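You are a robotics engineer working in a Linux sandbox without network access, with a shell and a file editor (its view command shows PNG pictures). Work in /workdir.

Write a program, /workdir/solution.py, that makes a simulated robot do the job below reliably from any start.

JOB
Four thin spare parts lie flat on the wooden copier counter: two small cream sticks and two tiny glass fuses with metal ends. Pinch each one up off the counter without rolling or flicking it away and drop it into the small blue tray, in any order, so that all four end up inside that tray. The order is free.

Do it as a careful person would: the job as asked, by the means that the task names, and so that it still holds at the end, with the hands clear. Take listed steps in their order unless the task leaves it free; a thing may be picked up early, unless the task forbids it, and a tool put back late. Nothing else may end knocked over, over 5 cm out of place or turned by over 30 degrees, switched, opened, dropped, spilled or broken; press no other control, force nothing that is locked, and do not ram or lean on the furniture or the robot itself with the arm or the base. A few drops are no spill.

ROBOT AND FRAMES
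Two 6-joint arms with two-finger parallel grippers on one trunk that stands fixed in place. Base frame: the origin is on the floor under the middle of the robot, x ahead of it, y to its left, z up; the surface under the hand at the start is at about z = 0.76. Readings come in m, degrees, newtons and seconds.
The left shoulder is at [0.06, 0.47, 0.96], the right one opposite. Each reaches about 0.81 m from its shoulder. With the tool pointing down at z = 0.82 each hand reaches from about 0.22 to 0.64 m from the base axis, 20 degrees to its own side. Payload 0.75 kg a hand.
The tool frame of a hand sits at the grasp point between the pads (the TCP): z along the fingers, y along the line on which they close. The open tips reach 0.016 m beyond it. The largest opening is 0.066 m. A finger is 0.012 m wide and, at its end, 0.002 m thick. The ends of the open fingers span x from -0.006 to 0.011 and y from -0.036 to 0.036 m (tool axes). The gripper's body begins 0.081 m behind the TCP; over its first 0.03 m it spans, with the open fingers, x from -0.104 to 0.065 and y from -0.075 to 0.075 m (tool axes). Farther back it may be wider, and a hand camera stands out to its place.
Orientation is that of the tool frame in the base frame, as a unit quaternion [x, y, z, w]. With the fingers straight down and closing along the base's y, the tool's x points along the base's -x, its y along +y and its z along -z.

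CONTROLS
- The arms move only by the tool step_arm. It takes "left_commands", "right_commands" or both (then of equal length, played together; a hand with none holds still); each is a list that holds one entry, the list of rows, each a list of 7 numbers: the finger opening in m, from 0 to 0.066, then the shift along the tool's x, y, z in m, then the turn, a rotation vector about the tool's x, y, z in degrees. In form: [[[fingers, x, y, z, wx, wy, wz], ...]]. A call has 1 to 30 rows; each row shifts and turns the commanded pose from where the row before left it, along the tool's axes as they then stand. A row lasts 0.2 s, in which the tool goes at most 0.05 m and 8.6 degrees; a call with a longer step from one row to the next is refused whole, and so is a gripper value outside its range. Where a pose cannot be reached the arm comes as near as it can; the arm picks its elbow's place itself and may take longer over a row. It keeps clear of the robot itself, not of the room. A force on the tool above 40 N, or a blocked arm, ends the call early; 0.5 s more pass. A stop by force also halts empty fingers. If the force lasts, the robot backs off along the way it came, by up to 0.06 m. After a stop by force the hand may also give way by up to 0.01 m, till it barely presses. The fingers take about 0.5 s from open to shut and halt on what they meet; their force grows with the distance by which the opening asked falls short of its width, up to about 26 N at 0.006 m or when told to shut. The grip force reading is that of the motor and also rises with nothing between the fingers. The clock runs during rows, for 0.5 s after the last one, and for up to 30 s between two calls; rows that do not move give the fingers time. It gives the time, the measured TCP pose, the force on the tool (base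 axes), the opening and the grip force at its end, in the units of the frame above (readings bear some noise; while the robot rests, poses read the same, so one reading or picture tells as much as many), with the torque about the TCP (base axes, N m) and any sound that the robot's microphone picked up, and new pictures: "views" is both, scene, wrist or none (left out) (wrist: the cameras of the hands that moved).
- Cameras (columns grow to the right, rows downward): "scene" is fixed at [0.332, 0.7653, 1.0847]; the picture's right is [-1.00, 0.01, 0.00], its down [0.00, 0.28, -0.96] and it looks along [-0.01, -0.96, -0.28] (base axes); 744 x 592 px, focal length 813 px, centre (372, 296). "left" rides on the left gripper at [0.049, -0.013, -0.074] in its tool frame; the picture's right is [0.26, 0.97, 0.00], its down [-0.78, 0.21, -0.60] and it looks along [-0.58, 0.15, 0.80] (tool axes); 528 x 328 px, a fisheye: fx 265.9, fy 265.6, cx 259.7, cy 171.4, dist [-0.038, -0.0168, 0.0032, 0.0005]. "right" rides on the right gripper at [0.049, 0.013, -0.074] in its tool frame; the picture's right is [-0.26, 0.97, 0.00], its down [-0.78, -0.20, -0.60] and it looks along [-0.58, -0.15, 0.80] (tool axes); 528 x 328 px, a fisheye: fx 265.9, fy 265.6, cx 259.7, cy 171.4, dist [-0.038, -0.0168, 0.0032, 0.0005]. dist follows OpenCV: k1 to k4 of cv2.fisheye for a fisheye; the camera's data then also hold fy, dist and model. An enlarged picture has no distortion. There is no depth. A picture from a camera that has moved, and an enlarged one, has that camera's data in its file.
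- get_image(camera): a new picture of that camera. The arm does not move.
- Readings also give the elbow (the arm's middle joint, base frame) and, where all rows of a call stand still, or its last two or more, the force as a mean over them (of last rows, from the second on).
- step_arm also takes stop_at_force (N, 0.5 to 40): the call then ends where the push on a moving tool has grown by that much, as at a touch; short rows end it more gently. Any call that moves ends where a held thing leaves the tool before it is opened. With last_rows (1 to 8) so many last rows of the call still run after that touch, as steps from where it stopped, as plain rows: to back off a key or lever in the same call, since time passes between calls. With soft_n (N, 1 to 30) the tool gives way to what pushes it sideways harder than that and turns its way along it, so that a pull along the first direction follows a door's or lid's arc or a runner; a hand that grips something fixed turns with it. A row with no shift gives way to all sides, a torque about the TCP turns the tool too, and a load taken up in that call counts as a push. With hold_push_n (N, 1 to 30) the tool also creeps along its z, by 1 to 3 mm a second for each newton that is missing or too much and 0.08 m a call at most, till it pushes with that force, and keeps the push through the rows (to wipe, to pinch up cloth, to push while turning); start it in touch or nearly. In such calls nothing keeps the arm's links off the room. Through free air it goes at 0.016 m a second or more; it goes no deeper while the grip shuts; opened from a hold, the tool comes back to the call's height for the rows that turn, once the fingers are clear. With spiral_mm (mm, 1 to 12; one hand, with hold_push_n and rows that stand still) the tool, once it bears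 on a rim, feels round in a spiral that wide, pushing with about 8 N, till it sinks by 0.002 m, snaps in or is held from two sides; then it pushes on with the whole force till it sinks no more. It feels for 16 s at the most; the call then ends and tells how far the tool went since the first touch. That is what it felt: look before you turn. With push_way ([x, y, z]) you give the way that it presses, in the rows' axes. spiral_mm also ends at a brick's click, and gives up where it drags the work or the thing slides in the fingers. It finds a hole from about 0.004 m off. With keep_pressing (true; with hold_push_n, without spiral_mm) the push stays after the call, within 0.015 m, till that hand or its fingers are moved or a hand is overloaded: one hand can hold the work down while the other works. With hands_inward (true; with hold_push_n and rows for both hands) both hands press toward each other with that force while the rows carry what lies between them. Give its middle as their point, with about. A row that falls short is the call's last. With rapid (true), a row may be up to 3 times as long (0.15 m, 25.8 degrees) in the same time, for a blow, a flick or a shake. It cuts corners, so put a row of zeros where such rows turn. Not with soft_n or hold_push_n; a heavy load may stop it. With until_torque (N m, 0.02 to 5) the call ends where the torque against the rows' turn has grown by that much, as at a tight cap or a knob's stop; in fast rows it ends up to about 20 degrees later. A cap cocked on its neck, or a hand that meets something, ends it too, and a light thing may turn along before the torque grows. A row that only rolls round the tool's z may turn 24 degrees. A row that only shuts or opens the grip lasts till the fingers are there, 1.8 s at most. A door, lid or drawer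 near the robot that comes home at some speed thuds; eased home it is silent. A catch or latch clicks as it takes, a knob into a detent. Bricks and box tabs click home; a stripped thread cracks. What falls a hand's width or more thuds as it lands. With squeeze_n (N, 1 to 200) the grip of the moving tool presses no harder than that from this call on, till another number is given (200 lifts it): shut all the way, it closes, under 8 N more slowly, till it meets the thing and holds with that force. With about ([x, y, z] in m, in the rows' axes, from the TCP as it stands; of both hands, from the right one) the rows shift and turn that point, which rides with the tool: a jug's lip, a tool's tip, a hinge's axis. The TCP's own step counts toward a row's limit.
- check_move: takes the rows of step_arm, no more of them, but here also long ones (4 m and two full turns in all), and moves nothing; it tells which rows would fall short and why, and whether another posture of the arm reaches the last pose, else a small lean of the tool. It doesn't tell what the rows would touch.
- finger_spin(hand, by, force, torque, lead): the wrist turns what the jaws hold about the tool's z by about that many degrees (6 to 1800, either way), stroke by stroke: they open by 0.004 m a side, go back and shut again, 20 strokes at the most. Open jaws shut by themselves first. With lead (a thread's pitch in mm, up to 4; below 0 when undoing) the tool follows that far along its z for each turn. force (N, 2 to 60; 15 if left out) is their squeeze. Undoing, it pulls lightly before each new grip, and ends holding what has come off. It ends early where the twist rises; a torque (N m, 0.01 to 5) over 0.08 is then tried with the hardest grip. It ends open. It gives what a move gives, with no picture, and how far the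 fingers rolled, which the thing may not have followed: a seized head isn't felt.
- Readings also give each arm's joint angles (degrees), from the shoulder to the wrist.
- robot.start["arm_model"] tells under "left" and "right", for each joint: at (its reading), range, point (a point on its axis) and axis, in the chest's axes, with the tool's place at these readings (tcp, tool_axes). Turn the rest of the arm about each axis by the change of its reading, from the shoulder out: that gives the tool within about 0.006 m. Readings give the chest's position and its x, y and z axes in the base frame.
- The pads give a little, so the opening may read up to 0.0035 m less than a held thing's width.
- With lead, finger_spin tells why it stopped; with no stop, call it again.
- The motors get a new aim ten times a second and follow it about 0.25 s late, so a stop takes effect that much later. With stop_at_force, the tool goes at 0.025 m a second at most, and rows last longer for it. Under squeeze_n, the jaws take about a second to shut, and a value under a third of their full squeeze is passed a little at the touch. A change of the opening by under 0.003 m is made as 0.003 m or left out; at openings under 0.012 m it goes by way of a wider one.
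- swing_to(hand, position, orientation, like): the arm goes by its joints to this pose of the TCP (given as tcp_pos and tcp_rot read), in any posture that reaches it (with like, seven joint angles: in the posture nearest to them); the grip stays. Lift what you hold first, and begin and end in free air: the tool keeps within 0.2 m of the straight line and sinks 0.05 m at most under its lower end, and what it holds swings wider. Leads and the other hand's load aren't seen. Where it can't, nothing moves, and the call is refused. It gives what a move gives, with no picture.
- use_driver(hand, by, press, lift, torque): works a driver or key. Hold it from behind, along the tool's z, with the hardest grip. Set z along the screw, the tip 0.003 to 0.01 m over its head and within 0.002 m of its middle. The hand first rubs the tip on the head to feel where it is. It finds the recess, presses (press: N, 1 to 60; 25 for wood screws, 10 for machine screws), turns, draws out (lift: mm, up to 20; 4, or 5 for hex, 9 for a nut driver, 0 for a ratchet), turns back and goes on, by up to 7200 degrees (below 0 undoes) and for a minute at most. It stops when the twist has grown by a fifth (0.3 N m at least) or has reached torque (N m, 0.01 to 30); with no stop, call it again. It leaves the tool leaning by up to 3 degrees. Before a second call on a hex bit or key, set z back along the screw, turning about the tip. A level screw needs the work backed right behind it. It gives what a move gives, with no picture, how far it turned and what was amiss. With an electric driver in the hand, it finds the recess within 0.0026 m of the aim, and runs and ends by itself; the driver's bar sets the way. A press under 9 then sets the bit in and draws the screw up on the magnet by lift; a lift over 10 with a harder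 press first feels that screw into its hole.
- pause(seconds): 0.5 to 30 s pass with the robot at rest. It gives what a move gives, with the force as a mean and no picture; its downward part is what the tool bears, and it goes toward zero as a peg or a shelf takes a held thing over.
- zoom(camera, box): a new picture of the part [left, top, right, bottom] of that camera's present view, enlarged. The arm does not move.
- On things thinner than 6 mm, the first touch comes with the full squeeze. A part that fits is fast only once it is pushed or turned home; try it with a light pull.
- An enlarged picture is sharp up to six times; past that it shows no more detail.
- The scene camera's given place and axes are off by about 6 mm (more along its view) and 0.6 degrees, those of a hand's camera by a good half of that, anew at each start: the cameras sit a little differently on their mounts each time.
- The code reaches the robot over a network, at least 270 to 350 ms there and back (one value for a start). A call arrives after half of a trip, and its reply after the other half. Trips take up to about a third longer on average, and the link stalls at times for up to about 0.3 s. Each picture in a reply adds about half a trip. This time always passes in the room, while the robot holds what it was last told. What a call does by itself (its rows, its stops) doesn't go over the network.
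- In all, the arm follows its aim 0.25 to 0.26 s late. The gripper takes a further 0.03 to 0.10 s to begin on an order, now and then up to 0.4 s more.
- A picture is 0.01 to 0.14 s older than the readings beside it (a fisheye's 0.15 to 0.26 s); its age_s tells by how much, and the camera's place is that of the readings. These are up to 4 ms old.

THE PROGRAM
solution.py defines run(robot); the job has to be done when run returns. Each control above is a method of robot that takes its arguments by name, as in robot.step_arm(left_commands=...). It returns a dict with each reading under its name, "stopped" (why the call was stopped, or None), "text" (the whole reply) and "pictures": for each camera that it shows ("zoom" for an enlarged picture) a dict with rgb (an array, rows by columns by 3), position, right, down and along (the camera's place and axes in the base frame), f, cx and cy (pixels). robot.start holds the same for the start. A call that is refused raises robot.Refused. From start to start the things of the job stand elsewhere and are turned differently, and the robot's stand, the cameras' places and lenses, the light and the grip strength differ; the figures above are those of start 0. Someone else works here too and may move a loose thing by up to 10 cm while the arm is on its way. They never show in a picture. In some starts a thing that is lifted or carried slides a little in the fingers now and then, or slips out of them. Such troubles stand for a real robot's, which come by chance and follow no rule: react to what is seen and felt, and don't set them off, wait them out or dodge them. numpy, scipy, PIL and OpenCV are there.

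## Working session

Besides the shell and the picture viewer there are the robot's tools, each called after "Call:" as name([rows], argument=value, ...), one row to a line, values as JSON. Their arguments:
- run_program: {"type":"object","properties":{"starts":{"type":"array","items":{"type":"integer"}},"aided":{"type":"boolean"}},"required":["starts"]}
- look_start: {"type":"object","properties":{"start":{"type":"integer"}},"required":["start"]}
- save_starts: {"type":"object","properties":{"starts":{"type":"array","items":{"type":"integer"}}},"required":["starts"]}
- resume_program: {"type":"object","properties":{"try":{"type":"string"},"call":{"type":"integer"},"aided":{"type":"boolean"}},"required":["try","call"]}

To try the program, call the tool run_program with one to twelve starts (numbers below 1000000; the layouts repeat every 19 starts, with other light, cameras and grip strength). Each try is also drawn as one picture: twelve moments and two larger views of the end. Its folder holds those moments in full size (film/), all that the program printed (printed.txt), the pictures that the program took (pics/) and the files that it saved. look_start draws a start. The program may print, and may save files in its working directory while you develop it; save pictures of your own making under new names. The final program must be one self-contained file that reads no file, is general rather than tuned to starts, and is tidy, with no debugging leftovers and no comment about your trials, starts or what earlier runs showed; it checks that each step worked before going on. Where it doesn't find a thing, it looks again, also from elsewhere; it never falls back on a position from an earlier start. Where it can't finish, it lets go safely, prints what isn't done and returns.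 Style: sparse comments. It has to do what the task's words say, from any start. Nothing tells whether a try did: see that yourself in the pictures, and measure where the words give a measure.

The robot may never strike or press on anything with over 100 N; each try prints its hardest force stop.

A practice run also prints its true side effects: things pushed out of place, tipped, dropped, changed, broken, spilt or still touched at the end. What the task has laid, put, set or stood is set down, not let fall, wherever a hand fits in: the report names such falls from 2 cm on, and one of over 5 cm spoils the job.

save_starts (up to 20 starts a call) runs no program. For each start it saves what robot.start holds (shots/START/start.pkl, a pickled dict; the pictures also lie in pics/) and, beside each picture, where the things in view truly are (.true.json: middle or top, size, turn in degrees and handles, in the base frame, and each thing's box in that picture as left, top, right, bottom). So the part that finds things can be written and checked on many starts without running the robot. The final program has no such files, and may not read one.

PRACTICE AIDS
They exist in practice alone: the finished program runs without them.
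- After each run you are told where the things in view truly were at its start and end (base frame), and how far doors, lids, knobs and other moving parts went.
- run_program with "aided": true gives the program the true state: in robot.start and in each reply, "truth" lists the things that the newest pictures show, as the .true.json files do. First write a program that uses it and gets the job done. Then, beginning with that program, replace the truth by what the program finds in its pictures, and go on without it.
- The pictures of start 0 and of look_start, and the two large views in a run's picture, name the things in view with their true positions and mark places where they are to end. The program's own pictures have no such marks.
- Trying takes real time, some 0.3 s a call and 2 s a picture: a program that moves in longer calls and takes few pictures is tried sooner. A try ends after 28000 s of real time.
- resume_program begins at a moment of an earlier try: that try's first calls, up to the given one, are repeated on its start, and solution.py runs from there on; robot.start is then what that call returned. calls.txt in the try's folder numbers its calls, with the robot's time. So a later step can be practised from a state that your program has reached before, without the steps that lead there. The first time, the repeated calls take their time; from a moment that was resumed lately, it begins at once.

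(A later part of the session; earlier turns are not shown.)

Call:
run_program(starts=[0,13,10,17])

```text
start 0: the program ran to its end; ended at 320 s after 175 calls; force stops 0; side effects: none; picture: runs/008_start0/film.png
truly, at the start (base frame, m): bridge saddle middle [0.53, 0.192, 0.762], turned 154.0 degrees; label dish top [0.415, 0.057, 0.764], turned 11.0 degrees; bridge saddle middle [0.48, -0.275, 0.762], turned -46.0 degrees; glass fuse middle [0.371, 0.22, 0.763], turned 166.0 degrees; glass fuse middle [0.413, -0.113, 0.763], turned 40.0 degrees; label dish middle [0.415, 0.057, 0.77], turned 11.0 degrees; card in a pouch middle [0.45, 0.35, 0.761], turned -87.0 degrees; rubber stamp middle [0.53, -0.32, 0.799], turned -90.0 degrees; card in a pouch middle [0.45, 0.52, 0.761], turned -90.0 degrees; index card middle [0.43, -0.43, 0.761], turned -90.0 degrees; comb punch lever middle [0.779, 0.07, 1.026], turned to -0.0 degrees (shut 0.0, open 60.0)
truly, at the end (base frame, m): bridge saddle middle [0.394, 0.052, 0.766], turned -177.0 degrees; label dish top [0.415, 0.057, 0.764], turned 11.0 degrees; bridge saddle middle [0.434, 0.053, 0.766], turned 45.0 degrees; glass fuse middle [0.459, 0.087, 0.767], turned 44.0 degrees; glass fuse middle [0.417, 0.04, 0.767], turned 26.0 degrees; card in a pouch middle [0.45, 0.35, 0.761], turned -87.0 degrees; index card middle [0.43, -0.43, 0.761], turned -90.0 degrees; rubber stamp middle [0.53, -0.32, 0.799], turned -90.0 degrees; card in a pouch middle [0.45, 0.52, 0.761], turned -90.0 degrees; label dish middle [0.415, 0.057, 0.77], turned 11.0 degrees; pouch press lid middle [0.706, 0.44, 0.855], turned to -0.0 degrees (shut 0.0, open 85.0); pouch press middle [0.709, 0.44,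 0.81], turned -90.0 degrees
truly, parts that move: comb punch lever turns from 0 (shut) to 60 (open) degrees: -0 at the start, -0 to -0 on the way, -0 at the end; pouch press lid turns from 0 (shut) to 85 (open) degrees: -0 at the start, -0 to -0 on the way, -0 at the end; pouch press power switch turns from 0 (shut) to 46 (open) degrees: -0 at the start, -0 to -0 on the way, -0 at the end
Setback: the part isn't where it was seen
Setback: the part isn't held
dropped 4, counted 4

start 13: the program ran to its end; ended at 262 s after 157 calls; force stops 0; side effects: none; picture: runs/008_start13/film.png
truly, at the start (base frame, m): bridge saddle middle [0.489, 0.095, 0.762], turned -11.0 degrees; label dish top [0.443, -0.058, 0.764], turned -1.0 degrees; bridge saddle middle [0.422, -0.12, 0.762], turned -107.0 degrees; glass fuse middle [0.479, 0.136, 0.763], turned -52.0 degrees; glass fuse middle [0.362, -0.149, 0.763], turned -5.0 degrees; label dish middle [0.443, -0.058, 0.77], turned -1.0 degrees; rubber stamp middle [0.48, -0.32, 0.799], turned -90.0 degrees; card in a pouch middle [0.4, 0.35, 0.761], turned -87.0 degrees; index card middle [0.38, -0.43, 0.761], turned -90.0 degrees
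truly, at the end (base frame, m): bridge saddle middle [0.424, -0.08, 0.766], turned 87.0 degrees; label dish top [0.442, -0.057, 0.764], turned -2.0 degrees; bridge saddle middle [0.452, -0.07, 0.766], turned -89.0 degrees; glass fuse middle [0.416, -0.053, 0.767], turned -93.0 degrees; glass fuse middle [0.454, -0.049, 0.767], turned 11.0 degrees; card in a pouch middle [0.4, 0.35, 0.761], turned -87.0 degrees; rubber stamp middle [0.48, -0.32, 0.799], turned -90.0 degrees; index card middle [0.38, -0.43, 0.761], turned -90.0 degrees; card in a pouch middle [0.4, 0.52, 0.761], turned -90.0 degrees; pouch press power switch middle [0.525, 0.5, 0.787], turned to -0.0 degrees (shut 0.0, open 46.0); pouch press lid middle [0.656, 0.44, 0.855], turned to -0.0 degrees (shut 0.0, open 85.0); label dish middle [0.442, -0.057, 0.77], turned -2.0 degrees; pouch press middle [0.659, 0.44, 0.81], turned -90.0 degrees; copier copy button middle [0.377, 0.73, 1.004], slid to -0.0 (shut 0.0, open 0.003); pupil tray middle [0.7, -0.36, 0.78], turned -90.0 degrees
truly, parts that move: pouch press power switch turns from 0 (shut) to 46 (open) degrees: -0 at the start, -0 to -0 on the way, -0 at the end; pouch press lid turns from 0 (shut) to 85 (open) degrees: -0 at the start, -0 to -0 on the way, -0 at the end; copier copy button slides from 0 (shut) to 3 (open) mm: -0 at the start, -0 to -0 on the way, -0 at the end; comb punch lever turns from 0 (shut) to 60 (open) degrees: -0 at the start, -0 to -0 on the way, -0 at the end
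Setback: the part isn't where it was seen
dropped 4, counted 4

start 10: the program ran to its end; ended at 241 s after 142 calls; force stops 0; side effects: none; picture: runs/008_start10/film.png
truly, at the start (base frame, m): bridge saddle middle [0.352, 0.123, 0.762], turned -104.0 degrees; label dish top [0.414, -0.023, 0.764], turned -96.0 degrees; bridge saddle middle [0.567, -0.048, 0.762], turned 147.0 degrees; glass fuse middle [0.41, 0.104, 0.763], turned 40.0 degrees; glass fuse middle [0.561, -0.096, 0.763], turned 42.0 degrees; label dish middle [0.414, -0.023, 0.77], turned -96.0 degrees; card in a pouch middle [0.45, 0.35, 0.761], turned -87.0 degrees; rubber stamp middle [0.53, -0.32, 0.799], turned -90.0 degrees; index card middle [0.43, -0.43, 0.761], turned -90.0 degrees
truly, at the end (base frame, m): bridge saddle middle [0.403, 0.003, 0.766], turned -88.0 degrees; label dish top [0.414, -0.023, 0.764], turned -96.0 degrees; bridge saddle middle [0.416, -0.032, 0.766], turned 143.0 degrees; glass fuse middle [0.399, -0.021, 0.767], turned 101.0 degrees; glass fuse middle [0.43, -0.048, 0.767], turned -65.0 degrees; card in a pouch middle [0.45, 0.35, 0.761], turned -87.0 degrees; index card middle [0.43, -0.43, 0.761], turned -90.0 degrees; rubber stamp middle [0.53, -0.32, 0.799], turned -90.0 degrees; card in a pouch middle [0.45, 0.52, 0.761], turned -90.0 degrees; pouch press power switch middle [0.575, 0.5, 0.787], turned to -0.0 degrees (shut 0.0, open 46.0); label dish middle [0.414, -0.023, 0.77], turned -96.0 degrees; copier copy button middle [0.427, 0.73, 1.004], slid to -0.0 (shut 0.0, open 0.003); pouch press lid middle [0.706, 0.44, 0.855], turned to -0.0 degrees (shut 0.0, open 85.0); pouch press middle [0.709, 0.44, 0.81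], turned -90.0 degrees
truly, parts that move: pouch press power switch turns from 0 (shut) to 46 (open) degrees: -0 at the start, -0 to -0 on the way, -0 at the end; copier copy button slides from 0 (shut) to 3 (open) mm: -0 at the start, -0 to -0 on the way, -0 at the end; pouch press lid turns from 0 (shut) to 85 (open) degrees: -0 at the start, -0 to -0 on the way, -0 at the end; comb punch lever turns from 0 (shut) to 60 (open) degrees: -0 at the start, -0 to -0 on the way, -0 at the end
Setback: the part isn't where it was seen
dropped 4, counted 4

start 17: the program ran to its end; ended at 278 s after 167 calls; force stops 0; side effects: none; picture: runs/008_start17/film.png
truly, at the start (base frame, m): bridge saddle middle [0.568, 0.234, 0.762], turned 60.0 degrees; label dish top [0.461, 0.004, 0.764], turned -84.0 degrees; bridge saddle middle [0.34, -0.127, 0.762], turned 8.0 degrees; glass fuse middle [0.404, 0.163, 0.763], turned -112.0 degrees; glass fuse middle [0.497, -0.173, 0.763], turned 126.0 degrees; label dish middle [0.461, 0.004, 0.77], turned -84.0 degrees; card in a pouch middle [0.45, 0.4, 0.761], turned -87.0 degrees; rubber stamp middle [0.53, -0.27, 0.799], turned -90.0 degrees; index card middle [0.43, -0.38, 0.761], turned -90.0 degrees
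truly, at the end (base frame, m): bridge saddle middle [0.47, 0.028, 0.766], turned 28.0 degrees; label dish top [0.461, 0.004, 0.764], turned -84.0 degrees; bridge saddle middle [0.474, -0.022, 0.766], turned -5.0 degrees; glass fuse middle [0.448, 0.013, 0.767], turned 69.0 degrees; glass fuse middle [0.45, -0.024, 0.767], turned -42.0 degrees; index card middle [0.43, -0.38, 0.761], turned -90.0 degrees; card in a pouch middle [0.45, 0.4, 0.761], turned -87.0 degrees; rubber stamp middle [0.53, -0.27, 0.799], turned -90.0 degrees; card in a pouch middle [0.45, 0.57, 0.761], turned -90.0 degrees; pouch press power switch middle [0.575, 0.55, 0.787], turned to -0.0 degrees (shut 0.0, open 46.0); label dish middle [0.461, 0.004, 0.77], turned -84.0 degrees; pouch press lid middle [0.706, 0.49, 0.855], turned to -0.0 degrees (shut 0.0, open 85.0)
truly, parts that move: pouch press power switch turns from 0 (shut) to 46 (open) degrees: -0 at the start, -0 to -0 on the way, -0 at the end; pouch press lid turns from 0 (shut) to 85 (open) degrees: -0 at the start, -0 to -0 on the way, -0 at the end; comb punch lever turns from 0 (shut) to 60 (open) degrees: -0 at the start, -0 to -0 on the way, -0 at the end
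Setback: the part isn't where it was seen
Setback: the part isn't where it was seen
Setback: the part isn't where it was seen
dropped 4, counted 4
```

```bash
cd /workdir; cp solution.py dev/sol_008.py; cat > dev/summ.py <<'E'
import sys,re,glob
for d in sys.argv[1:]:
  for f in sorted(glob.glob(f'/workdir/runs/{d}*/log.txt')):
    print('==',f.split('/')[-2]); L=[l.rstrip() for l in open(f)]; out='';z='';inpick=False;steps=0
    for i,l in enumerate(L):
        b=re.sub(r'\s+',' ',l[l.find(']')+1:]).strip().replace('[ ','[')
        if b.startswith('zoom'): z=b.split()[1]
        if b.startswith('>> pick'):
            print(out) if out else 0; m=re.search(r'(left|right), (\w+\[.*?\]) y(\S+) m(\S+)',b); out=f' {l[1:4]} {m[1][0]} {m[2]} m{m[4]}'; inpick=True
        elif b.startswith('plan_pinch') and inpick: out+=' |'+b[19:]; inpick=False
        elif b.startswith('>> fetch'): inpick=False
        elif b.startswith('>> touch_down'): steps=0
        elif b.startswith('move'): steps+=1; mv=b
        elif b.startswith('touch_down ->'): out+=f' |touch {float(b.split()[-1])*1000:.1f} n{steps} miss'+re.search(r'miss (\[.*?\])',mv)[1]+' Fz'+re.search(r'F \[.* (\S+?) ?\]',mv)[1]
        elif b.startswith('grip 0.0 '): out+=' |w'+b.split()[3]
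        elif b.startswith('!!') and not b.startswith('!! line') and not b.startswith('!! touch'): out+=f' |{b} z{z}'
        elif b.startswith('tray_contents'): out+=f' |in{b.count("[")//2} z{z}'
        elif b.startswith('>> survey') and out[-2:]!='|S': out+=' |S'
        elif b.startswith(('SOUND','Trace')): out+=' |'+b[:100]
    print(out)
E
python3 dev/summ.py 008
```

```text
== 008_start0
 |in0 z1 |S |in0 z5 |S
  19 l stick[531.2 192.2] m0.31 | yaw244 lean-0 roll0 off[0. 0. 0.] w8 open22 cost0.5 |touch -0.5 n6 miss[0.7 -1. 2. ] Fz6.3 |w0.0072 |in1 z13
  48 r stick[476.4 -274.5] m0.36 | yaw314 lean-0 roll0 off[0. 0. 0.] w40 open54 cost3.3 |touch 3.5 n6 miss[0.9 0.9 2.8] Fz20.5 |w0.0394 |in2 z19
  77 l fuse[371. 218.] m0.39 | yaw256 lean5 roll-6 off[-1.7 -0. 1.4] w6 open20 cost1.2 |!! pick the part isn't where it was seen z22
  88 l fuse[425.3 140.2] m0.42 | yaw72 lean-5 roll-6 off[1.7 0. 1.4] w6 open20 cost1.6 |touch -1.1 n6 miss[0.5 0.1 2.5] Fz14.6 |w0.0115 |!! pick the part isn't held z27
 111 r fuse[410.3 -115.6] m0.46 | yaw132 lean-0 roll0 off[0. 0. 0.] w6 open20 cost0.5 |touch 4.2 n5 miss[1. 0.5 2.5] Fz14.1 |w0.0056 |in3 z34 |S
 147 l fuse[421.7 140.4] m0.31 | yaw73 lean-10 roll0 off[0.7 0. 0.9] w6 open20 cost1.3 |touch -1.6 n5 miss[0.5 -0.9 2.4] Fz11.9 |w0.0057 |in4 z44
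== 008_start10
 |in0 z1 |S |in0 z5 |S
  19 l stick[353.1 128.8] m0.30 | yaw-13 lean-10 roll0 off[6. 0. 0.9] w8 open22 cost1.2 |touch 4.0 n6 miss[0.6 -0.5 2.5] Fz19.4 |w0.0071 |in1 z13
  48 r stick[568.2 -44.9] m0.34 | yaw57 lean35 roll0 off[-1. -0. 2.9] w8 open22 cost2.9 |touch -3.0 n7 miss[1.3 1.3 2. ] Fz2.2 |w0.0071 |in2 z19
  78 l fuse[412.1 109.6] m0.43 | yaw-51 lean-0 roll0 off[0. 0. 0.] w6 open20 cost0.0 |touch 1.5 n4 miss[0.1 0.1 2.3] Fz16.8 |w0.0057 |in3 z25
 106 r fuse[565.7 -96.7] m0.59 |!! pick the part isn't where it was seen z26
 110 r fuse[491.3 -67.7] m0.39 | yaw-48 lean-10 roll6 off[6. 0. 1.9] w6 open20 cost4.2 |touch -4.4 n7 miss[-1. 0.1 2.5] Fz14.1 |w0.0063 |in4 z34
== 008_start13
 |in0 z1 |S |in0 z5 |S
  19 l stick[486.6 90. ] m0.28 | yaw260 lean10 roll0 off[2. 0. 0.9] w8 open22 cost0.5 |!! pick the part isn't where it was seen z10
  30 l fuse[479. 129.7] m0.33 | yaw39 lean-0 roll0 off[0. 0. 0.] w6 open20 cost0.4 |touch -1.5 n5 miss[-0.3 -0.7 2.3] Fz14.7 |w0.0054 |in1 z19
  62 r stick[415.7 -122.8] m0.36 | yaw-14 lean-25 roll7 off[9. 0. 3.2] w8 open17 cost12.9 |touch -1.7 n6 miss[-0.1 0.1 2.4] Fz15.4 |w0.0072 |in2 z25
  90 r fuse[357.9 -152.6] m0.40 | yaw86 lean-0 roll0 off[0. 0. 0.] w6 open20 cost0.1 |touch 0.2 n5 miss[-0.2 -0. 2.4] Fz17.3 |w0.0057 |in3 z32
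 121 l stick[398.8 61.6] m0.45 | yaw262 lean-0 roll0 off[0. 0. 0.] w8 open22 cost0.1 |touch -3.0 n6 miss[0.6 -0.3 2.2] Fz12.3 |w0.0072 |in4 z41
== 008_start17
 |in0 z5 |S |in0 z9 |S
  24 r stick[339.4 -128.9] m0.40 | yaw89 lean-0 roll0 off[0. 0. 0.] w8 open22 cost40.1 |!! pick the part isn't where it was seen z13
  33 l fuse[411.1 160.4] m0.41 | yaw-23 lean-0 roll0 off[0. 0. 0.] w6 open20 cost0.0 |touch -1.8 n5 miss[0. -1.1 2.4] Fz12.1 |w0.0056 |in1 z20
  61 r fuse[503.8 -173.4] m0.47 | yaw36 lean-0 roll0 off[0. 0. 0.] w6 open20 cost0.0 |touch 0.2 n5 miss[0.4 0.6 2.4] Fz12.6 |w0.0053 |in2 z26
  88 r stick[336.5 -78.5] m0.50 | yaw90 lean-0 roll0 off[0. 0. 0.] w8 open22 cost40.1 |!! pick the part isn't where it was seen z28
  97 r stick[342.4 -130.6] m0.35 | yaw93 lean-0 roll0 off[0. 0. 0.] w8 open22 cost40.1 |!! pick the part isn't where it was seen z31
 107 l stick[576.8 237.4] m0.64 | yaw-30 lean10 roll0 off[2. 0. 0.9] w8 open22 cost0.4 |touch -0.3 n6 miss[0.6 -0.2 2.5] Fz8.8 |w0.007 |in3 z38
 137 r stick[337.9 -130.6] m0.35 | yaw90 lean-5 roll7 off[-5. -0. 1.5] w8 open17 cost32.8 |touch 1.5 n6 miss[0.8 0.9 2.4] Fz18.3 |w0.0073 |in4 z44
```

View /workdir/runs/008_start13/film.png

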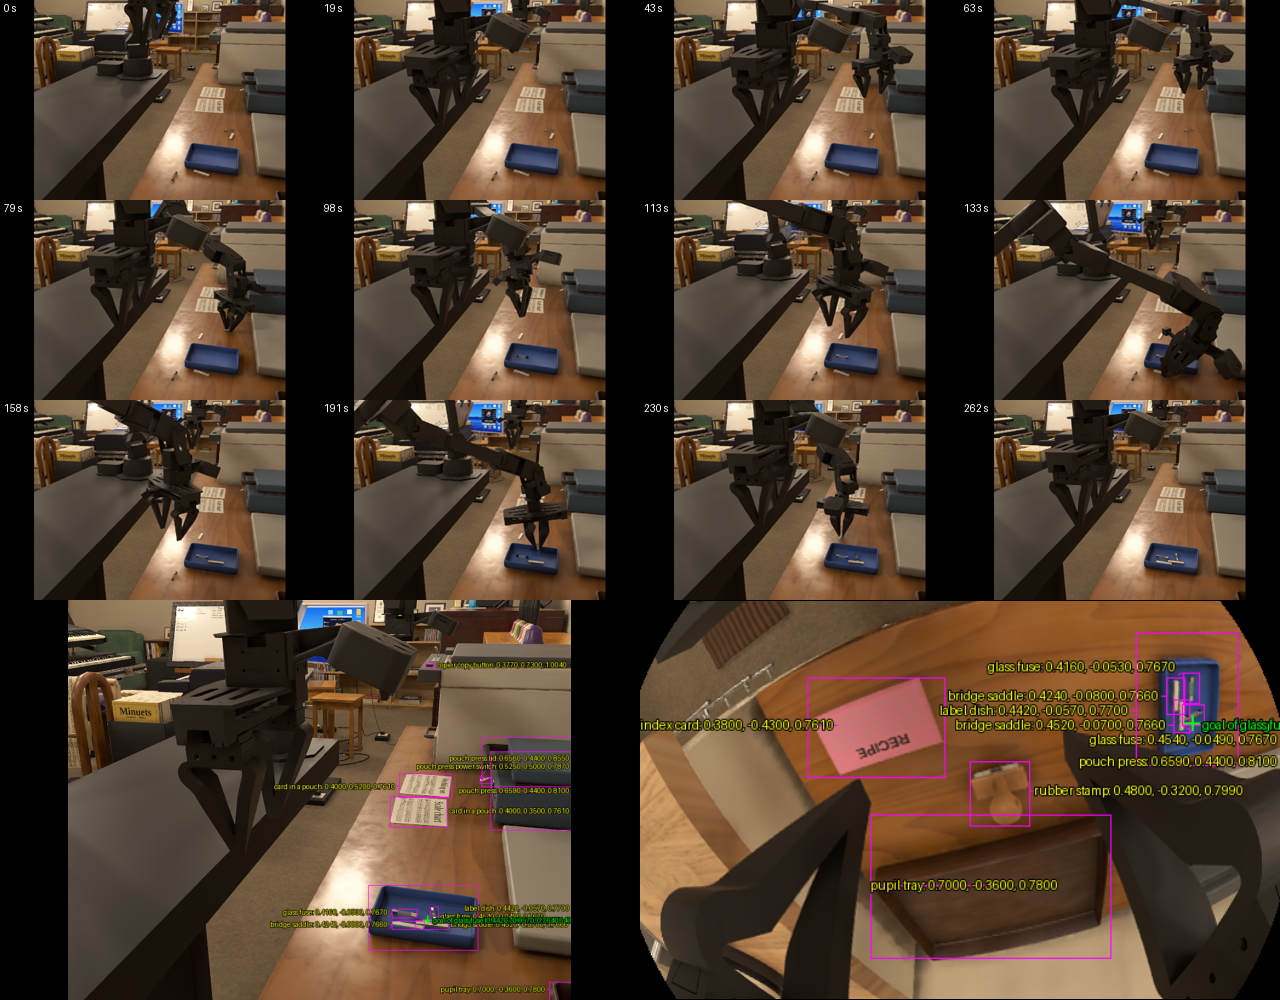

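```bash
cd /workdir; ls; wc -l src/*.py; cat src/a_head.py src/b_vision.py
```

```text
build.sh
dev
log.txt
pics
runs
shots
solution.py
src
start0
  126 src/a_head.py
  327 src/b_vision.py
  176 src/c_arm.py
  108 src/d_plan.py
  198 src/e_job.py
  935 total
"""Pinch two sticks and two fuses off the counter and drop them into the blue tray.

The tray is the gauge for each hand's camera, the fingertips are measured in the
same camera, and every pinch is lined up by sight and finished by touch.
"""
from dataclasses import dataclass
from itertools import product

import cv2
import numpy as np
from scipy.optimize import least_squares
from scipy.spatial.transform import Rotation as Rot

COUNTER = 0.76
AREA = np.array([[0.22, -0.50], [0.72, 0.46]])
PARTS = 4
SIZES = {"stick": np.array([0.040, 0.008, 0.004]), "fuse": np.array([0.032, 0.0065, 0.0065])}
TRAY_HALF = np.array([0.065, 0.050])
TRAY_CORNER, TRAY_WALL, TRAY_FLOOR, TRAY_RIM = 0.008, 0.008, 0.004, 0.020

OPEN, SQUEEZE = 0.066, 10
TRAVEL, CARRY = 0.12, 0.045
EASY_REACH, FULL_REACH = 0.555, 0.578
UPPER_ARM, FOREARM, HAND = 0.3059, 0.2999, 0.1997
PINCH_POINT = np.array([0.005, 0.0, 0.016])
# How far each joint rests from its command after rising and after falling, and the least turn back that counts.
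LAG_RISING = np.radians([-0.13, -1.9, -0.45, -0.1, 0.0, -0.07])
LAG_FALLING = np.radians([0.17, 0.35, 0.05, 0.1, 0.3, 0.3])
REVERSAL = np.radians([0.12, 0.6, 0.8, 0.5, 0.5, 0.5])
UP = np.array([0.0, 0.0, 1.0])
DOWN = Rot.from_quat([0, 1, 0, 0])


class Setback(Exception):
    """A step didn't work out."""


def unit(angle):
    return np.stack([np.cos(angle), np.sin(angle)], -1)


def turn2(angle):
    return np.array([unit(angle), unit(angle + np.pi / 2)]).T


def swing(angle):
    return Rot.from_rotvec(np.multiply.outer(angle, UP))


def wrap(angle, period=2 * np.pi):
    return (angle + period / 2) % period - period / 2


def above(xy, height=0.0):
    xy = np.asarray(xy, float)
    return np.concatenate([xy, np.full(xy.shape[:-1] + (1,), COUNTER + height)], -1)


def grid(centre, half, step, yaw=0.0):
    u, v = (np.arange(-round(h / step), round(h / step) + 1) * step for h in half)
    return centre + np.dstack(np.meshgrid(u, v, indexing="ij")) @ turn2(yaw).T


def box_distance(xy, centre, yaw, half, corner=0.0):
    """Signed distance from points to a rounded rectangle."""
    d = np.abs((xy - centre) @ turn2(yaw)) - half + corner
    return np.linalg.norm(np.maximum(d, 0), axis=-1) + np.minimum(d.max(-1), 0) - corner


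def hull_distance(corners, points):
    """Signed distance from points to the convex hull of the corners."""
    a = corners[cv2.convexHull(corners.astype(np.float32), returnPoints=False)[:, 0]]
    edge = np.roll(a, -1, 0) - a
    length = np.linalg.norm(edge, axis=1)
    keep = length > 1e-6 * length.max()
    normal = edge[keep, ::-1] * [1, -1] / length[keep, None]
    return (points @ normal.T - (a[keep] * normal).sum(1)).max(-1)


def finger_points(opening, side, heights):
    """Points on one finger, in the hand frame (the tool's axes, origin between the tips)."""
    return np.array([[x, side * (opening / 2 + y), -h] for h in heights
                     for x in np.linspace(0.005 + 0.17 * h, -0.005 - min(0.5 * h, 0.035), 4)
                     for y in (0.1 * h, 0.0015 + min(0.5 * h, 0.028))])


@dataclass(eq=False)
class Part:
    xy: np.ndarray
    yaw: float
    kind: str
    misfit: float = 0.0

    @property
    def size(self):
        return SIZES[self.kind]

    def distance(self, xy):
        return box_distance(xy, self.xy, self.yaw, self.size[:2] / 2)

    def points(self):
        outline = np.array(list(product(np.linspace(-0.5, 0.5, 7), (-0.5, 0.5)))) * self.size[:2]
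        return above(self.xy + outline @ turn2(self.yaw).T)


@dataclass(eq=False)
class Tray:
    xy: np.ndarray
    yaw: float

    def distance(self, xy):
        return box_distance(xy, self.xy, self.yaw, TRAY_HALF, TRAY_CORNER)

    def place(self, part):
        """A part given in the tray's frame, in the base frame."""
        return Part(self.xy + turn2(self.yaw) @ part.xy, self.yaw + part.yaw, part.kind)

    def hull(self):
        points = []
        for z, inset in ((0, 0.0026), (0.0008, 0.0008), (0.0026, 0), (0.0174, 0), (0.0192, 0.0008), (0.02, 0.0026)):
            for k, signs in enumerate(((1, 1), (-1, 1), (-1, -1), (1, -1))):
                arc = unit(np.pi / 2 * (k + np.linspace(0, 1, 5))) * (TRAY_CORNER - inset)
                points.append(above(self.xy + (signs * (TRAY_HALF - TRAY_CORNER) + arc) @ turn2(self.yaw).T, z))
        return np.vstack(points)


class View:
    """A picture with its camera's pose; 'fingers' are point sets that hide the room."""

    def __init__(self, picture, position=None, axes=None, fingers=()):
        self.picture, self.rgb, self.fingers = picture, picture["rgb"], fingers
        self.position = np.array(picture["position"]) if position is None else position
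        self.axes = np.array([picture[k] for k in ("right", "down", "along")]).T if axes is None else axes

    def project(self, points):
        p, q = self.picture, (points - self.position) @ self.axes
        r = np.maximum(np.hypot(q[..., 0], q[..., 1]), 1e-9)
        if p.get("model") == "fisheye":
            angle = np.minimum(np.arctan2(r, q[..., 2]), 1.4)
            scale = angle * (1 + sum(k * angle ** (2 * i + 2) for i, k in enumerate(p["dist"]))) / r
        else:
            scale = 1 / np.maximum(q[..., 2], 1e-3)
        return q[..., :2] * scale[..., None] * [p["f"], p.get("fy", p["f"])] + [p["cx"], p["cy"]]

    def rays(self, points):
        q = (points - self.position) @ self.axes
        return q[..., :2] / np.maximum(q[..., 2:], 1e-3)

    def sample(self, points):
        """Colours at a grid of points, and which of them the camera really sees."""
        uv, rays = self.project(points), self.rays(points)
        seen = ((uv > 1) & (uv < np.array(self.rgb.shape[1::-1]) - 1)).all(-1) & (np.linalg.norm(rays, axis=-1) < 1.5)
        for finger in self.fingers:
            seen &= hull_distance(self.rays(finger), rays) > 0.01
        return pixels(self.rgb, uv), seen

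    def box(self, points):
        """The part of the picture that holds these points."""
        uv, size = self.project(points), np.array(self.rgb.shape[1::-1])
        low = np.clip(uv.min(0), 0, size - 40)
        return [int(k) for k in (*low, *np.clip(uv.max(0), low + 40, size))]


def pixels(image, uv):
    uv = (uv - 0.5).astype(np.float32)
    return cv2.remap(image.astype(np.float32), uv[..., 0], uv[..., 1], cv2.INTER_LINEAR,
                     borderMode=cv2.BORDER_REPLICATE)


def is_blue(rgb):
    return (rgb[..., 2] > 1.35 * rgb[..., 0] + 6) & (rgb[..., 2] > 1.2 * rgb[..., 1])


def is_wood(rgb):
    r, g, b = np.moveaxis(rgb, -1, 0)
    return (b < 0.55 * r) & (g < 0.8 * r) & (g > b) & (r > 45)


def top_view(view, xy, height=0.003):
    """Brightness (played down, as shadows change it), blue over red and green over red on a level grid."""
    rgb, seen = view.sample(above(xy, height))
    r, g, b = np.moveaxis(np.log(rgb + 10), -1, 0)
    image = np.stack([0.15 * (r + g + b), b - r, g - r], -1)
    if seen.any():
        image[~seen] = np.median(image[seen], 0)
    return image, seen


def bar_response(image):
    """How much a short pale bar at each millimetre differs from what lies on its four sides."""
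    size = image.shape[1::-1]
    side = int(np.hypot(*size)) + 1
    best, best_yaw = np.zeros((2,) + image.shape[:2], np.float32)
    for yaw in range(0, 180, 10):
        warp = cv2.getRotationMatrix2D(((size[0] - 1) / 2, (size[1] - 1) / 2), -yaw, 1)
        warp[:, 2] += (side - np.array(size)) / 2
        turned = cv2.warpAffine(image, warp, (side, side), borderMode=cv2.BORDER_REPLICATE)
        core, flank, end = (cv2.blur(turned, k) for k in ((5, 19), (2, 19), (5, 3)))
        flanks = [np.roll(flank, k, 1) for k in (-7, 6)]
        sides = [np.linalg.norm(core - f, axis=-1) for f in flanks]
        ends = [np.linalg.norm(core - np.roll(end, k, 0), axis=-1) for k in (-23, 23)]
        score = np.minimum(np.minimum(*sides), 0.7 * np.minimum(*ends) + 0.3 * np.maximum(*ends))
        on_wood = np.logical_or(*((f[..., 1] < core[..., 1] - 0.2) & (core[..., 0] > f[..., 0] - 0.03) for f in flanks))
        score *= on_wood & (core[..., 1] > -0.8) & (core[..., 1] < 0)
        score = cv2.warpAffine(score, warp, size, flags=cv2.INTER_LINEAR | cv2.WARP_INVERSE_MAP)
        best_yaw[score > best] = np.radians(yaw)
        best = np.maximum(best, score)
    return best, best_yaw


def edge_pair(profile, step):
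    """Middle and spacing of the two edges that enclose the profile's centre."""
    smooth = cv2.GaussianBlur(profile, (1, 0), 0, sigmaY=0.0004 / step)
    strength = np.linalg.norm(np.gradient(smooth, axis=0), axis=-1)
    at = (np.arange(len(profile)) - (len(profile) - 1) / 2) * step
    spacing, middle = at[None] - at[:, None], (at[None] + at[:, None]) / 2
    score = (np.outer(strength, strength) + 1e-9) * ((spacing >= 0.003) & (spacing <= 0.014) & (abs(middle) <= 0.003))
    i = np.unravel_index(score.argmax(), score.shape)
    return middle[i], spacing[i]


def measure_part(view, xy, yaw, kind=None, step=0.00025):
    """Exact pose and kind of a bar, and how far it is from the size and colour of that kind."""
    def patch():
        return top_view(view, grid(xy, (0.03, 0.012), step, yaw))

    def span(middle, at, half):
        return slice(middle + round((at - half) / step), middle + round((at + half) / step) + 1)

    m, n, arm = round(0.03 / step), round(0.012 / step), 0.005
    for _ in range(4):
        image, seen = patch()
        (a, wa), (b, wb) = (edge_pair(image[span(m, s, arm)].mean(0), step) for s in (-arm, arm))
        xy, yaw, width = xy + unit(yaw + np.pi / 2) * (a + b) / 2, yaw + 0.4 * (b - a) / arm, (wa + wb) / 2
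        image, seen = patch()
        along = image[:, span(n, 0, 0.0015)].mean(1)
        flanks = [image[:, span(n, s * (width / 2 + 0.002), 0.0005)].mean(1) for s in (-1, 1)]
        contrast = np.minimum(*(np.linalg.norm(along - f, axis=1) for f in flanks))
        full = np.median(contrast[span(m, 0, 0.006)])
        inside = np.minimum(contrast / max(full, 0.05), 1) - 0.45
        low, high = m - np.cumsum(inside[m::-1]).argmax(), m + np.cumsum(inside[m:]).argmax()
        xy, length = xy + unit(yaw) * ((low + high) / 2 - m) * step, (high - low) * step
        arm = float(np.clip(length / 4 - 0.001, 0.004, 0.008))
    body = np.median(along[span(m, 0, 0.006)], 0)
    ground = min((np.median(f, 0) for f in flanks), key=lambda colour: colour[1])
    red = (body[0] - ground[0]) / 0.45 - (body[1:] - ground[1:]).sum() / 3
    part = Part(xy, wrap(yaw, np.pi), kind or ("stick" if red + 25 * (length - 0.036) > 0.3 or red > 0.45 else "fuse"))
    missing = part.size[0] - length
    hidden = [not seen[span(end, 0, 0.001), n].all() for end in np.clip([low, high], 4, 2 * m - 4)]
    if any(hidden) and 0 < missing < 0.6 * part.size[0]:
        part.xy = xy + unit(yaw) * (hidden[1] - hidden[0]) * missing / 2
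        missing = min(missing, 0.004)
    ray = above(xy) - view.position
    slant = abs(ray[:2] @ unit(yaw + np.pi / 2) / ray[2])
    apparent = part.size[1] + part.size[2] * slant if part.kind == "stick" else 0.006 * np.hypot(1, slant)
    blur = np.linalg.norm(ray) / view.picture["f"]
    part.misfit = max(abs(missing) / (0.005 + 3 * blur), abs(width - apparent) / (0.002 + 2 * blur), 0.3 / max(full, 0.01),
                      abs(body[1] + 0.33) / 0.3, -red / 0.3, (0.0055 - width) / 0.0015)
    part.dbg = (length * 1000, width * 1000, full, red, body[1], ground[1], hidden[0] + hidden[1], image[span(m, 0, 0.007), span(n, 0, 0.0015), 0].std() / 0.045)
    return part


def find_parts(view, centre, half, kind=None):
    xy = grid(centre, half, 0.001)
    image, seen = top_view(view, xy)
    response, yaws = bar_response(image)
    response[~seen] = 0
    parts = []
    for _ in range(40):
        i = np.unravel_index(response.argmax(), response.shape)
        if response[i] < 0.22:
            break
        part = measure_part(view, xy[i], float(yaws[i]), kind)
        response[box_distance(xy, xy[i], yaws[i], np.array([0.016, 0.004])) < 0] = 0
        if part.misfit < 1 and all(p.distance(part.xy) > 0.001 for p in parts):
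            parts.append(part)
            response[part.distance(xy) < 0.001] = 0
    return parts


def match_tray(view, guess=None, step=0.002):
    """Rough pose of the tray from its colour; what the camera can't see is left to the guess."""
    xy = grid(AREA.mean(0), np.ptp(AREA, axis=0) / 2, step)
    rgb, seen = view.sample(above(xy, TRAY_RIM / 2))
    blue = is_blue(rgb) & seen
    if blue.sum() * step ** 2 < 0.002:
        return None
    evidence = blue.astype(np.float32) - (is_wood(rgb) & seen)
    local, best = grid(np.zeros(2), (0.082, 0.082), step), (0.15, None)
    for yaw in np.radians(np.arange(-88, 92, 4)) + (guess.yaw if guess else 0):
        shape = (Tray(np.zeros(2), yaw).distance(local) < 0).astype(np.float32)
        score = cv2.filter2D(evidence, -1, shape / shape.sum(), borderType=cv2.BORDER_CONSTANT)
        if guess:
            score -= 0.5 * np.minimum(np.linalg.norm(xy - guess.xy, axis=-1), 0.1)
            score -= 0.02 * abs(wrap(yaw - guess.yaw, np.pi))
        i = np.unravel_index(score.argmax(), score.shape)
        if score[i] > best[0]:
            best = score[i], Tray(xy[i], yaw)
    return best[1]


def tray_outline(view, tray):
    """Pixels where the tray's blue meets the counter."""
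    blue = cv2.morphologyEx(is_blue(view.rgb.astype(np.float32)).astype(np.uint8), cv2.MORPH_OPEN, np.ones((3, 3)))
    corners = view.project(tray.hull())
    contours = [c[:, 0] + 0.5 for c in cv2.findContours(blue, cv2.RETR_EXTERNAL, cv2.CHAIN_APPROX_NONE)[0]
                if len(c) > 40 and hull_distance(corners, c[:, 0].mean(0)) < 0]
    if not contours:
        return np.zeros((0, 2))
    points = np.vstack(contours)
    tangent = np.vstack([np.roll(c, -4, 0) - np.roll(c, 4, 0) for c in contours])
    normal = tangent[:, ::-1] * [-1, 1] / np.maximum(np.linalg.norm(tangent, axis=1), 1)[:, None]
    points, normal = points[::3], normal[::3]
    across = pixels(view.rgb, points[:, None] + np.linspace(-4, 4, 33)[:, None] * normal[:, None])
    blueness = across[..., 2] - across[..., 0]
    inner, outer = blueness[:, :3].mean(1), blueness[:, -3:].mean(1)
    share = np.clip((blueness - outer[:, None]) / np.maximum(inner - outer, 1)[:, None], 0, 1)
    points = points + normal * (0.25 * (share.sum(1) - 0.5) - 4)[:, None]
    framed = ((points > 5) & (points < np.array(blue.shape[::-1]) - 5)).all(1)
    return points[framed & (inner > 10) & (outer < -30)]


def robust_fit(residuals, start):
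    for loss, scale in (("soft_l1", 2.0), ("cauchy", 0.4)):
        fit = least_squares(residuals, start, loss=loss, f_scale=scale, x_scale=0.01, max_nfev=60)
        start = fit.x
    return fit


def find_tray(view, guess=None):
    rough = match_tray(view, guess)
    outline = tray_outline(view, rough) if rough else ()
    if len(outline) < 20:
        return None

    def tray(x):
        return Tray(rough.xy + x[:2], rough.yaw + 10 * x[2])

    def residuals(x):
        return np.r_[hull_distance(view.project(tray(x).hull()), outline), 100 * x]

    turns = [0] if guess else np.radians([0, 60, -60]) / 10
    return tray(min((robust_fit(residuals, [0, 0, turn]) for turn in turns), key=lambda fit: fit.cost).x)


def gauge_by_tray(view, pivot, rough):
    """The camera's tilt about the pivot, its rise and the tray that explain the outline; None if unclear."""
    outline = tray_outline(view, rough)
    if len(outline) < 100:
        return None

    def model(x):
        tilt = Rot.from_rotvec([5 * x[0], 5 * x[1], 0])
        position = pivot + tilt.apply(view.position - pivot) + UP * x[2]
        return tilt, View(view.picture, position, tilt.as_matrix() @ view.axes), Tray(rough.xy + x[3:5], rough.yaw + 10 * x[5])

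    def residuals(x):
        _, camera, tray = model(x)
        return hull_distance(camera.project(tray.hull()), outline)

    fit = robust_fit(residuals, np.zeros(6))
    tilt, camera, tray = model(fit.x)
    fitted = outline[np.abs(fit.fun) < 0.8]
    if len(fitted) < 0.7 * len(outline) or tilt.magnitude() > 0.2 or abs(fit.x[2]) > 0.03:
        return None
    middles = camera.project(above(tray.xy + unit(np.arange(4) * np.pi / 2) * TRAY_HALF @ turn2(tray.yaw).T, TRAY_RIM))
    gaps = np.linalg.norm(middles[:, None] - fitted, axis=-1).min(1)
    return (tilt, fit.x[2], tray) if gaps.max() < 0.3 * np.linalg.norm(middles[1] - middles[3]) else None


def tray_contents(view, tray, step=0.001):
    """The parts that lie in the tray, in the tray's frame."""
    local = grid(np.zeros(2), TRAY_HALF - 0.004, step)
    rgb, seen = view.sample(above(tray.xy + local @ turn2(tray.yaw).T, TRAY_FLOOR + 0.003))
    rays = view.rays(above(tray.xy + local @ turn2(tray.yaw).T, TRAY_FLOOR + 0.003))
    seen &= hull_distance(view.rays(tray.hull()), rays) < -0.01
    blueness = np.log((rgb[..., 2] + 10) / (rgb[..., 0] + 10))
    if not seen.any():
        return []
    pale = (seen & (blueness < 0.35 * np.median(blueness[seen]))).astype(np.float32)
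    unexplained, around, parts = pale.copy(), grid(np.zeros(2), (0.02, 0.02), step), []
    for _ in range(PARTS + 2):
        best = 0, None, None
        for yaw in np.radians(np.arange(0, 180, 5)):
            bar = (box_distance(around, np.zeros(2), yaw, np.array([0.016, 0.002])) <= 0).astype(np.float32)
            score = cv2.filter2D(unexplained + 0.3 * pale, -1, bar / bar.sum(), borderType=cv2.BORDER_CONSTANT)
            if score.max() > best[0]:
                best = score.max(), local[np.unravel_index(score.argmax(), score.shape)], yaw
        if best[0] < 0.7:
            break
        part = Part(*best[1:], "stick")
        covered = box_distance(local, part.xy, part.yaw, np.array([0.026, 0.006])) < 0
        weight = unexplained * covered
        part.xy = (local * weight[..., None]).sum((0, 1)) / weight.sum()
        unexplained[covered | (part.distance(local) < 0.0015)] = 0
        parts.append(part)
    return parts


def lens_by_fingertips(view, opening, step=0.0001):
    """The camera's place in the hand frame, from a view posed in that frame; None if unclear."""
    corners = []
    for side in (-1, 1):
        corner = np.array([0.005, side * opening / 2])
        plane = grid(corner, (0.018, 0.018), step)
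        rgb, seen = view.sample(np.dstack([plane, np.zeros(plane.shape[:2])]))
        wedge = finger_points(opening, side, (0, 0.03)) - view.position
        wedge = view.position[:2] - wedge[:, :2] * view.position[2] / wedge[:, 2:]
        local = grid(corner, (0.007, 0.007), step)
        distance = hull_distance(wedge, local)
        band = (np.abs(distance) < 0.0008) & (np.linalg.norm(local - corner, axis=-1) < 0.007)
        outside, inside = band & (distance > 0), band & (distance <= 0)
        shape = (outside / outside.sum() - inside / inside.sum()).astype(np.float32)
        score = cv2.matchTemplate(np.log(rgb.max(-1) + 10), shape, cv2.TM_CCORR)
        i = np.unravel_index(score.argmax(), score.shape)
        centre = tuple(k + len(shape) // 2 for k in i)
        if score[i] < 0.4 or not seen[centre]:
            return None
        corners.append(plane[centre])
    scale = opening / (corners[1][1] - corners[0][1])
    position = np.r_[0.005, 0, 0] - (np.r_[np.mean(corners, 0), 0] - view.position) * scale
    level = abs(corners[1][0] - corners[0][0]) < 0.0005 + 0.02 * opening
    return position if level and np.linalg.norm(position - view.position) < 0.014 else None


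class Clutter:
    """The bare counter round a part, up to the first sharp edge that isn't the tray's or a part's."""
    HALF, STEP, HEIGHT = 0.07, 0.001, 0.04

    def __init__(self, view, centre, parts, tray):
        self.centre = centre
        xy = grid(centre, (self.HALF, self.HALF), self.STEP)
        image, seen = top_view(view, xy, 0.0)
        slopes = np.gradient(cv2.GaussianBlur(image * np.float32([2, 1, 1]), (0, 0), 0.8), axis=(0, 1))
        edges = (np.linalg.norm(np.concatenate(slopes, -1), axis=-1) > 0.075)
        edges &= cv2.erode(seen.astype(np.uint8), np.ones((7, 7))) > 0
        edges &= hull_distance(view.rays(tray.hull()), view.rays(above(xy))) > 0.03
        for part in parts:
            edges &= part.distance(xy) > 0.005
        edges = cv2.dilate(edges.astype(np.uint8), np.ones((2, 2)))
        middle = len(xy) // 2
        spokes = middle + np.arange(2 * middle)[:, None] * unit(np.radians(np.arange(360)))[:, None]
        hits = cv2.remap(edges, *np.float32(spokes).transpose(2, 0, 1), cv2.INTER_NEAREST)
        hits[:, -1] = 1
        free = cv2.fillPoly(np.zeros_like(edges), [np.int32(spokes[np.arange(360), hits.argmax(1)].round())], 1)
        inner, outer = (cv2.distanceTransform(mask, cv2.DIST_L2, 5) for mask in (free, 1 - free))
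        self.room = np.clip(inner - outer, -middle, middle) * self.STEP

    def clearance(self, points):
        i = np.clip(((points[..., :2] - self.centre + self.HALF) / self.STEP).round(), 0, len(self.room) - 1).astype(int)
        return np.maximum(self.room[i[..., 0], i[..., 1]], points[..., 2] - COUNTER - self.HEIGHT)
```

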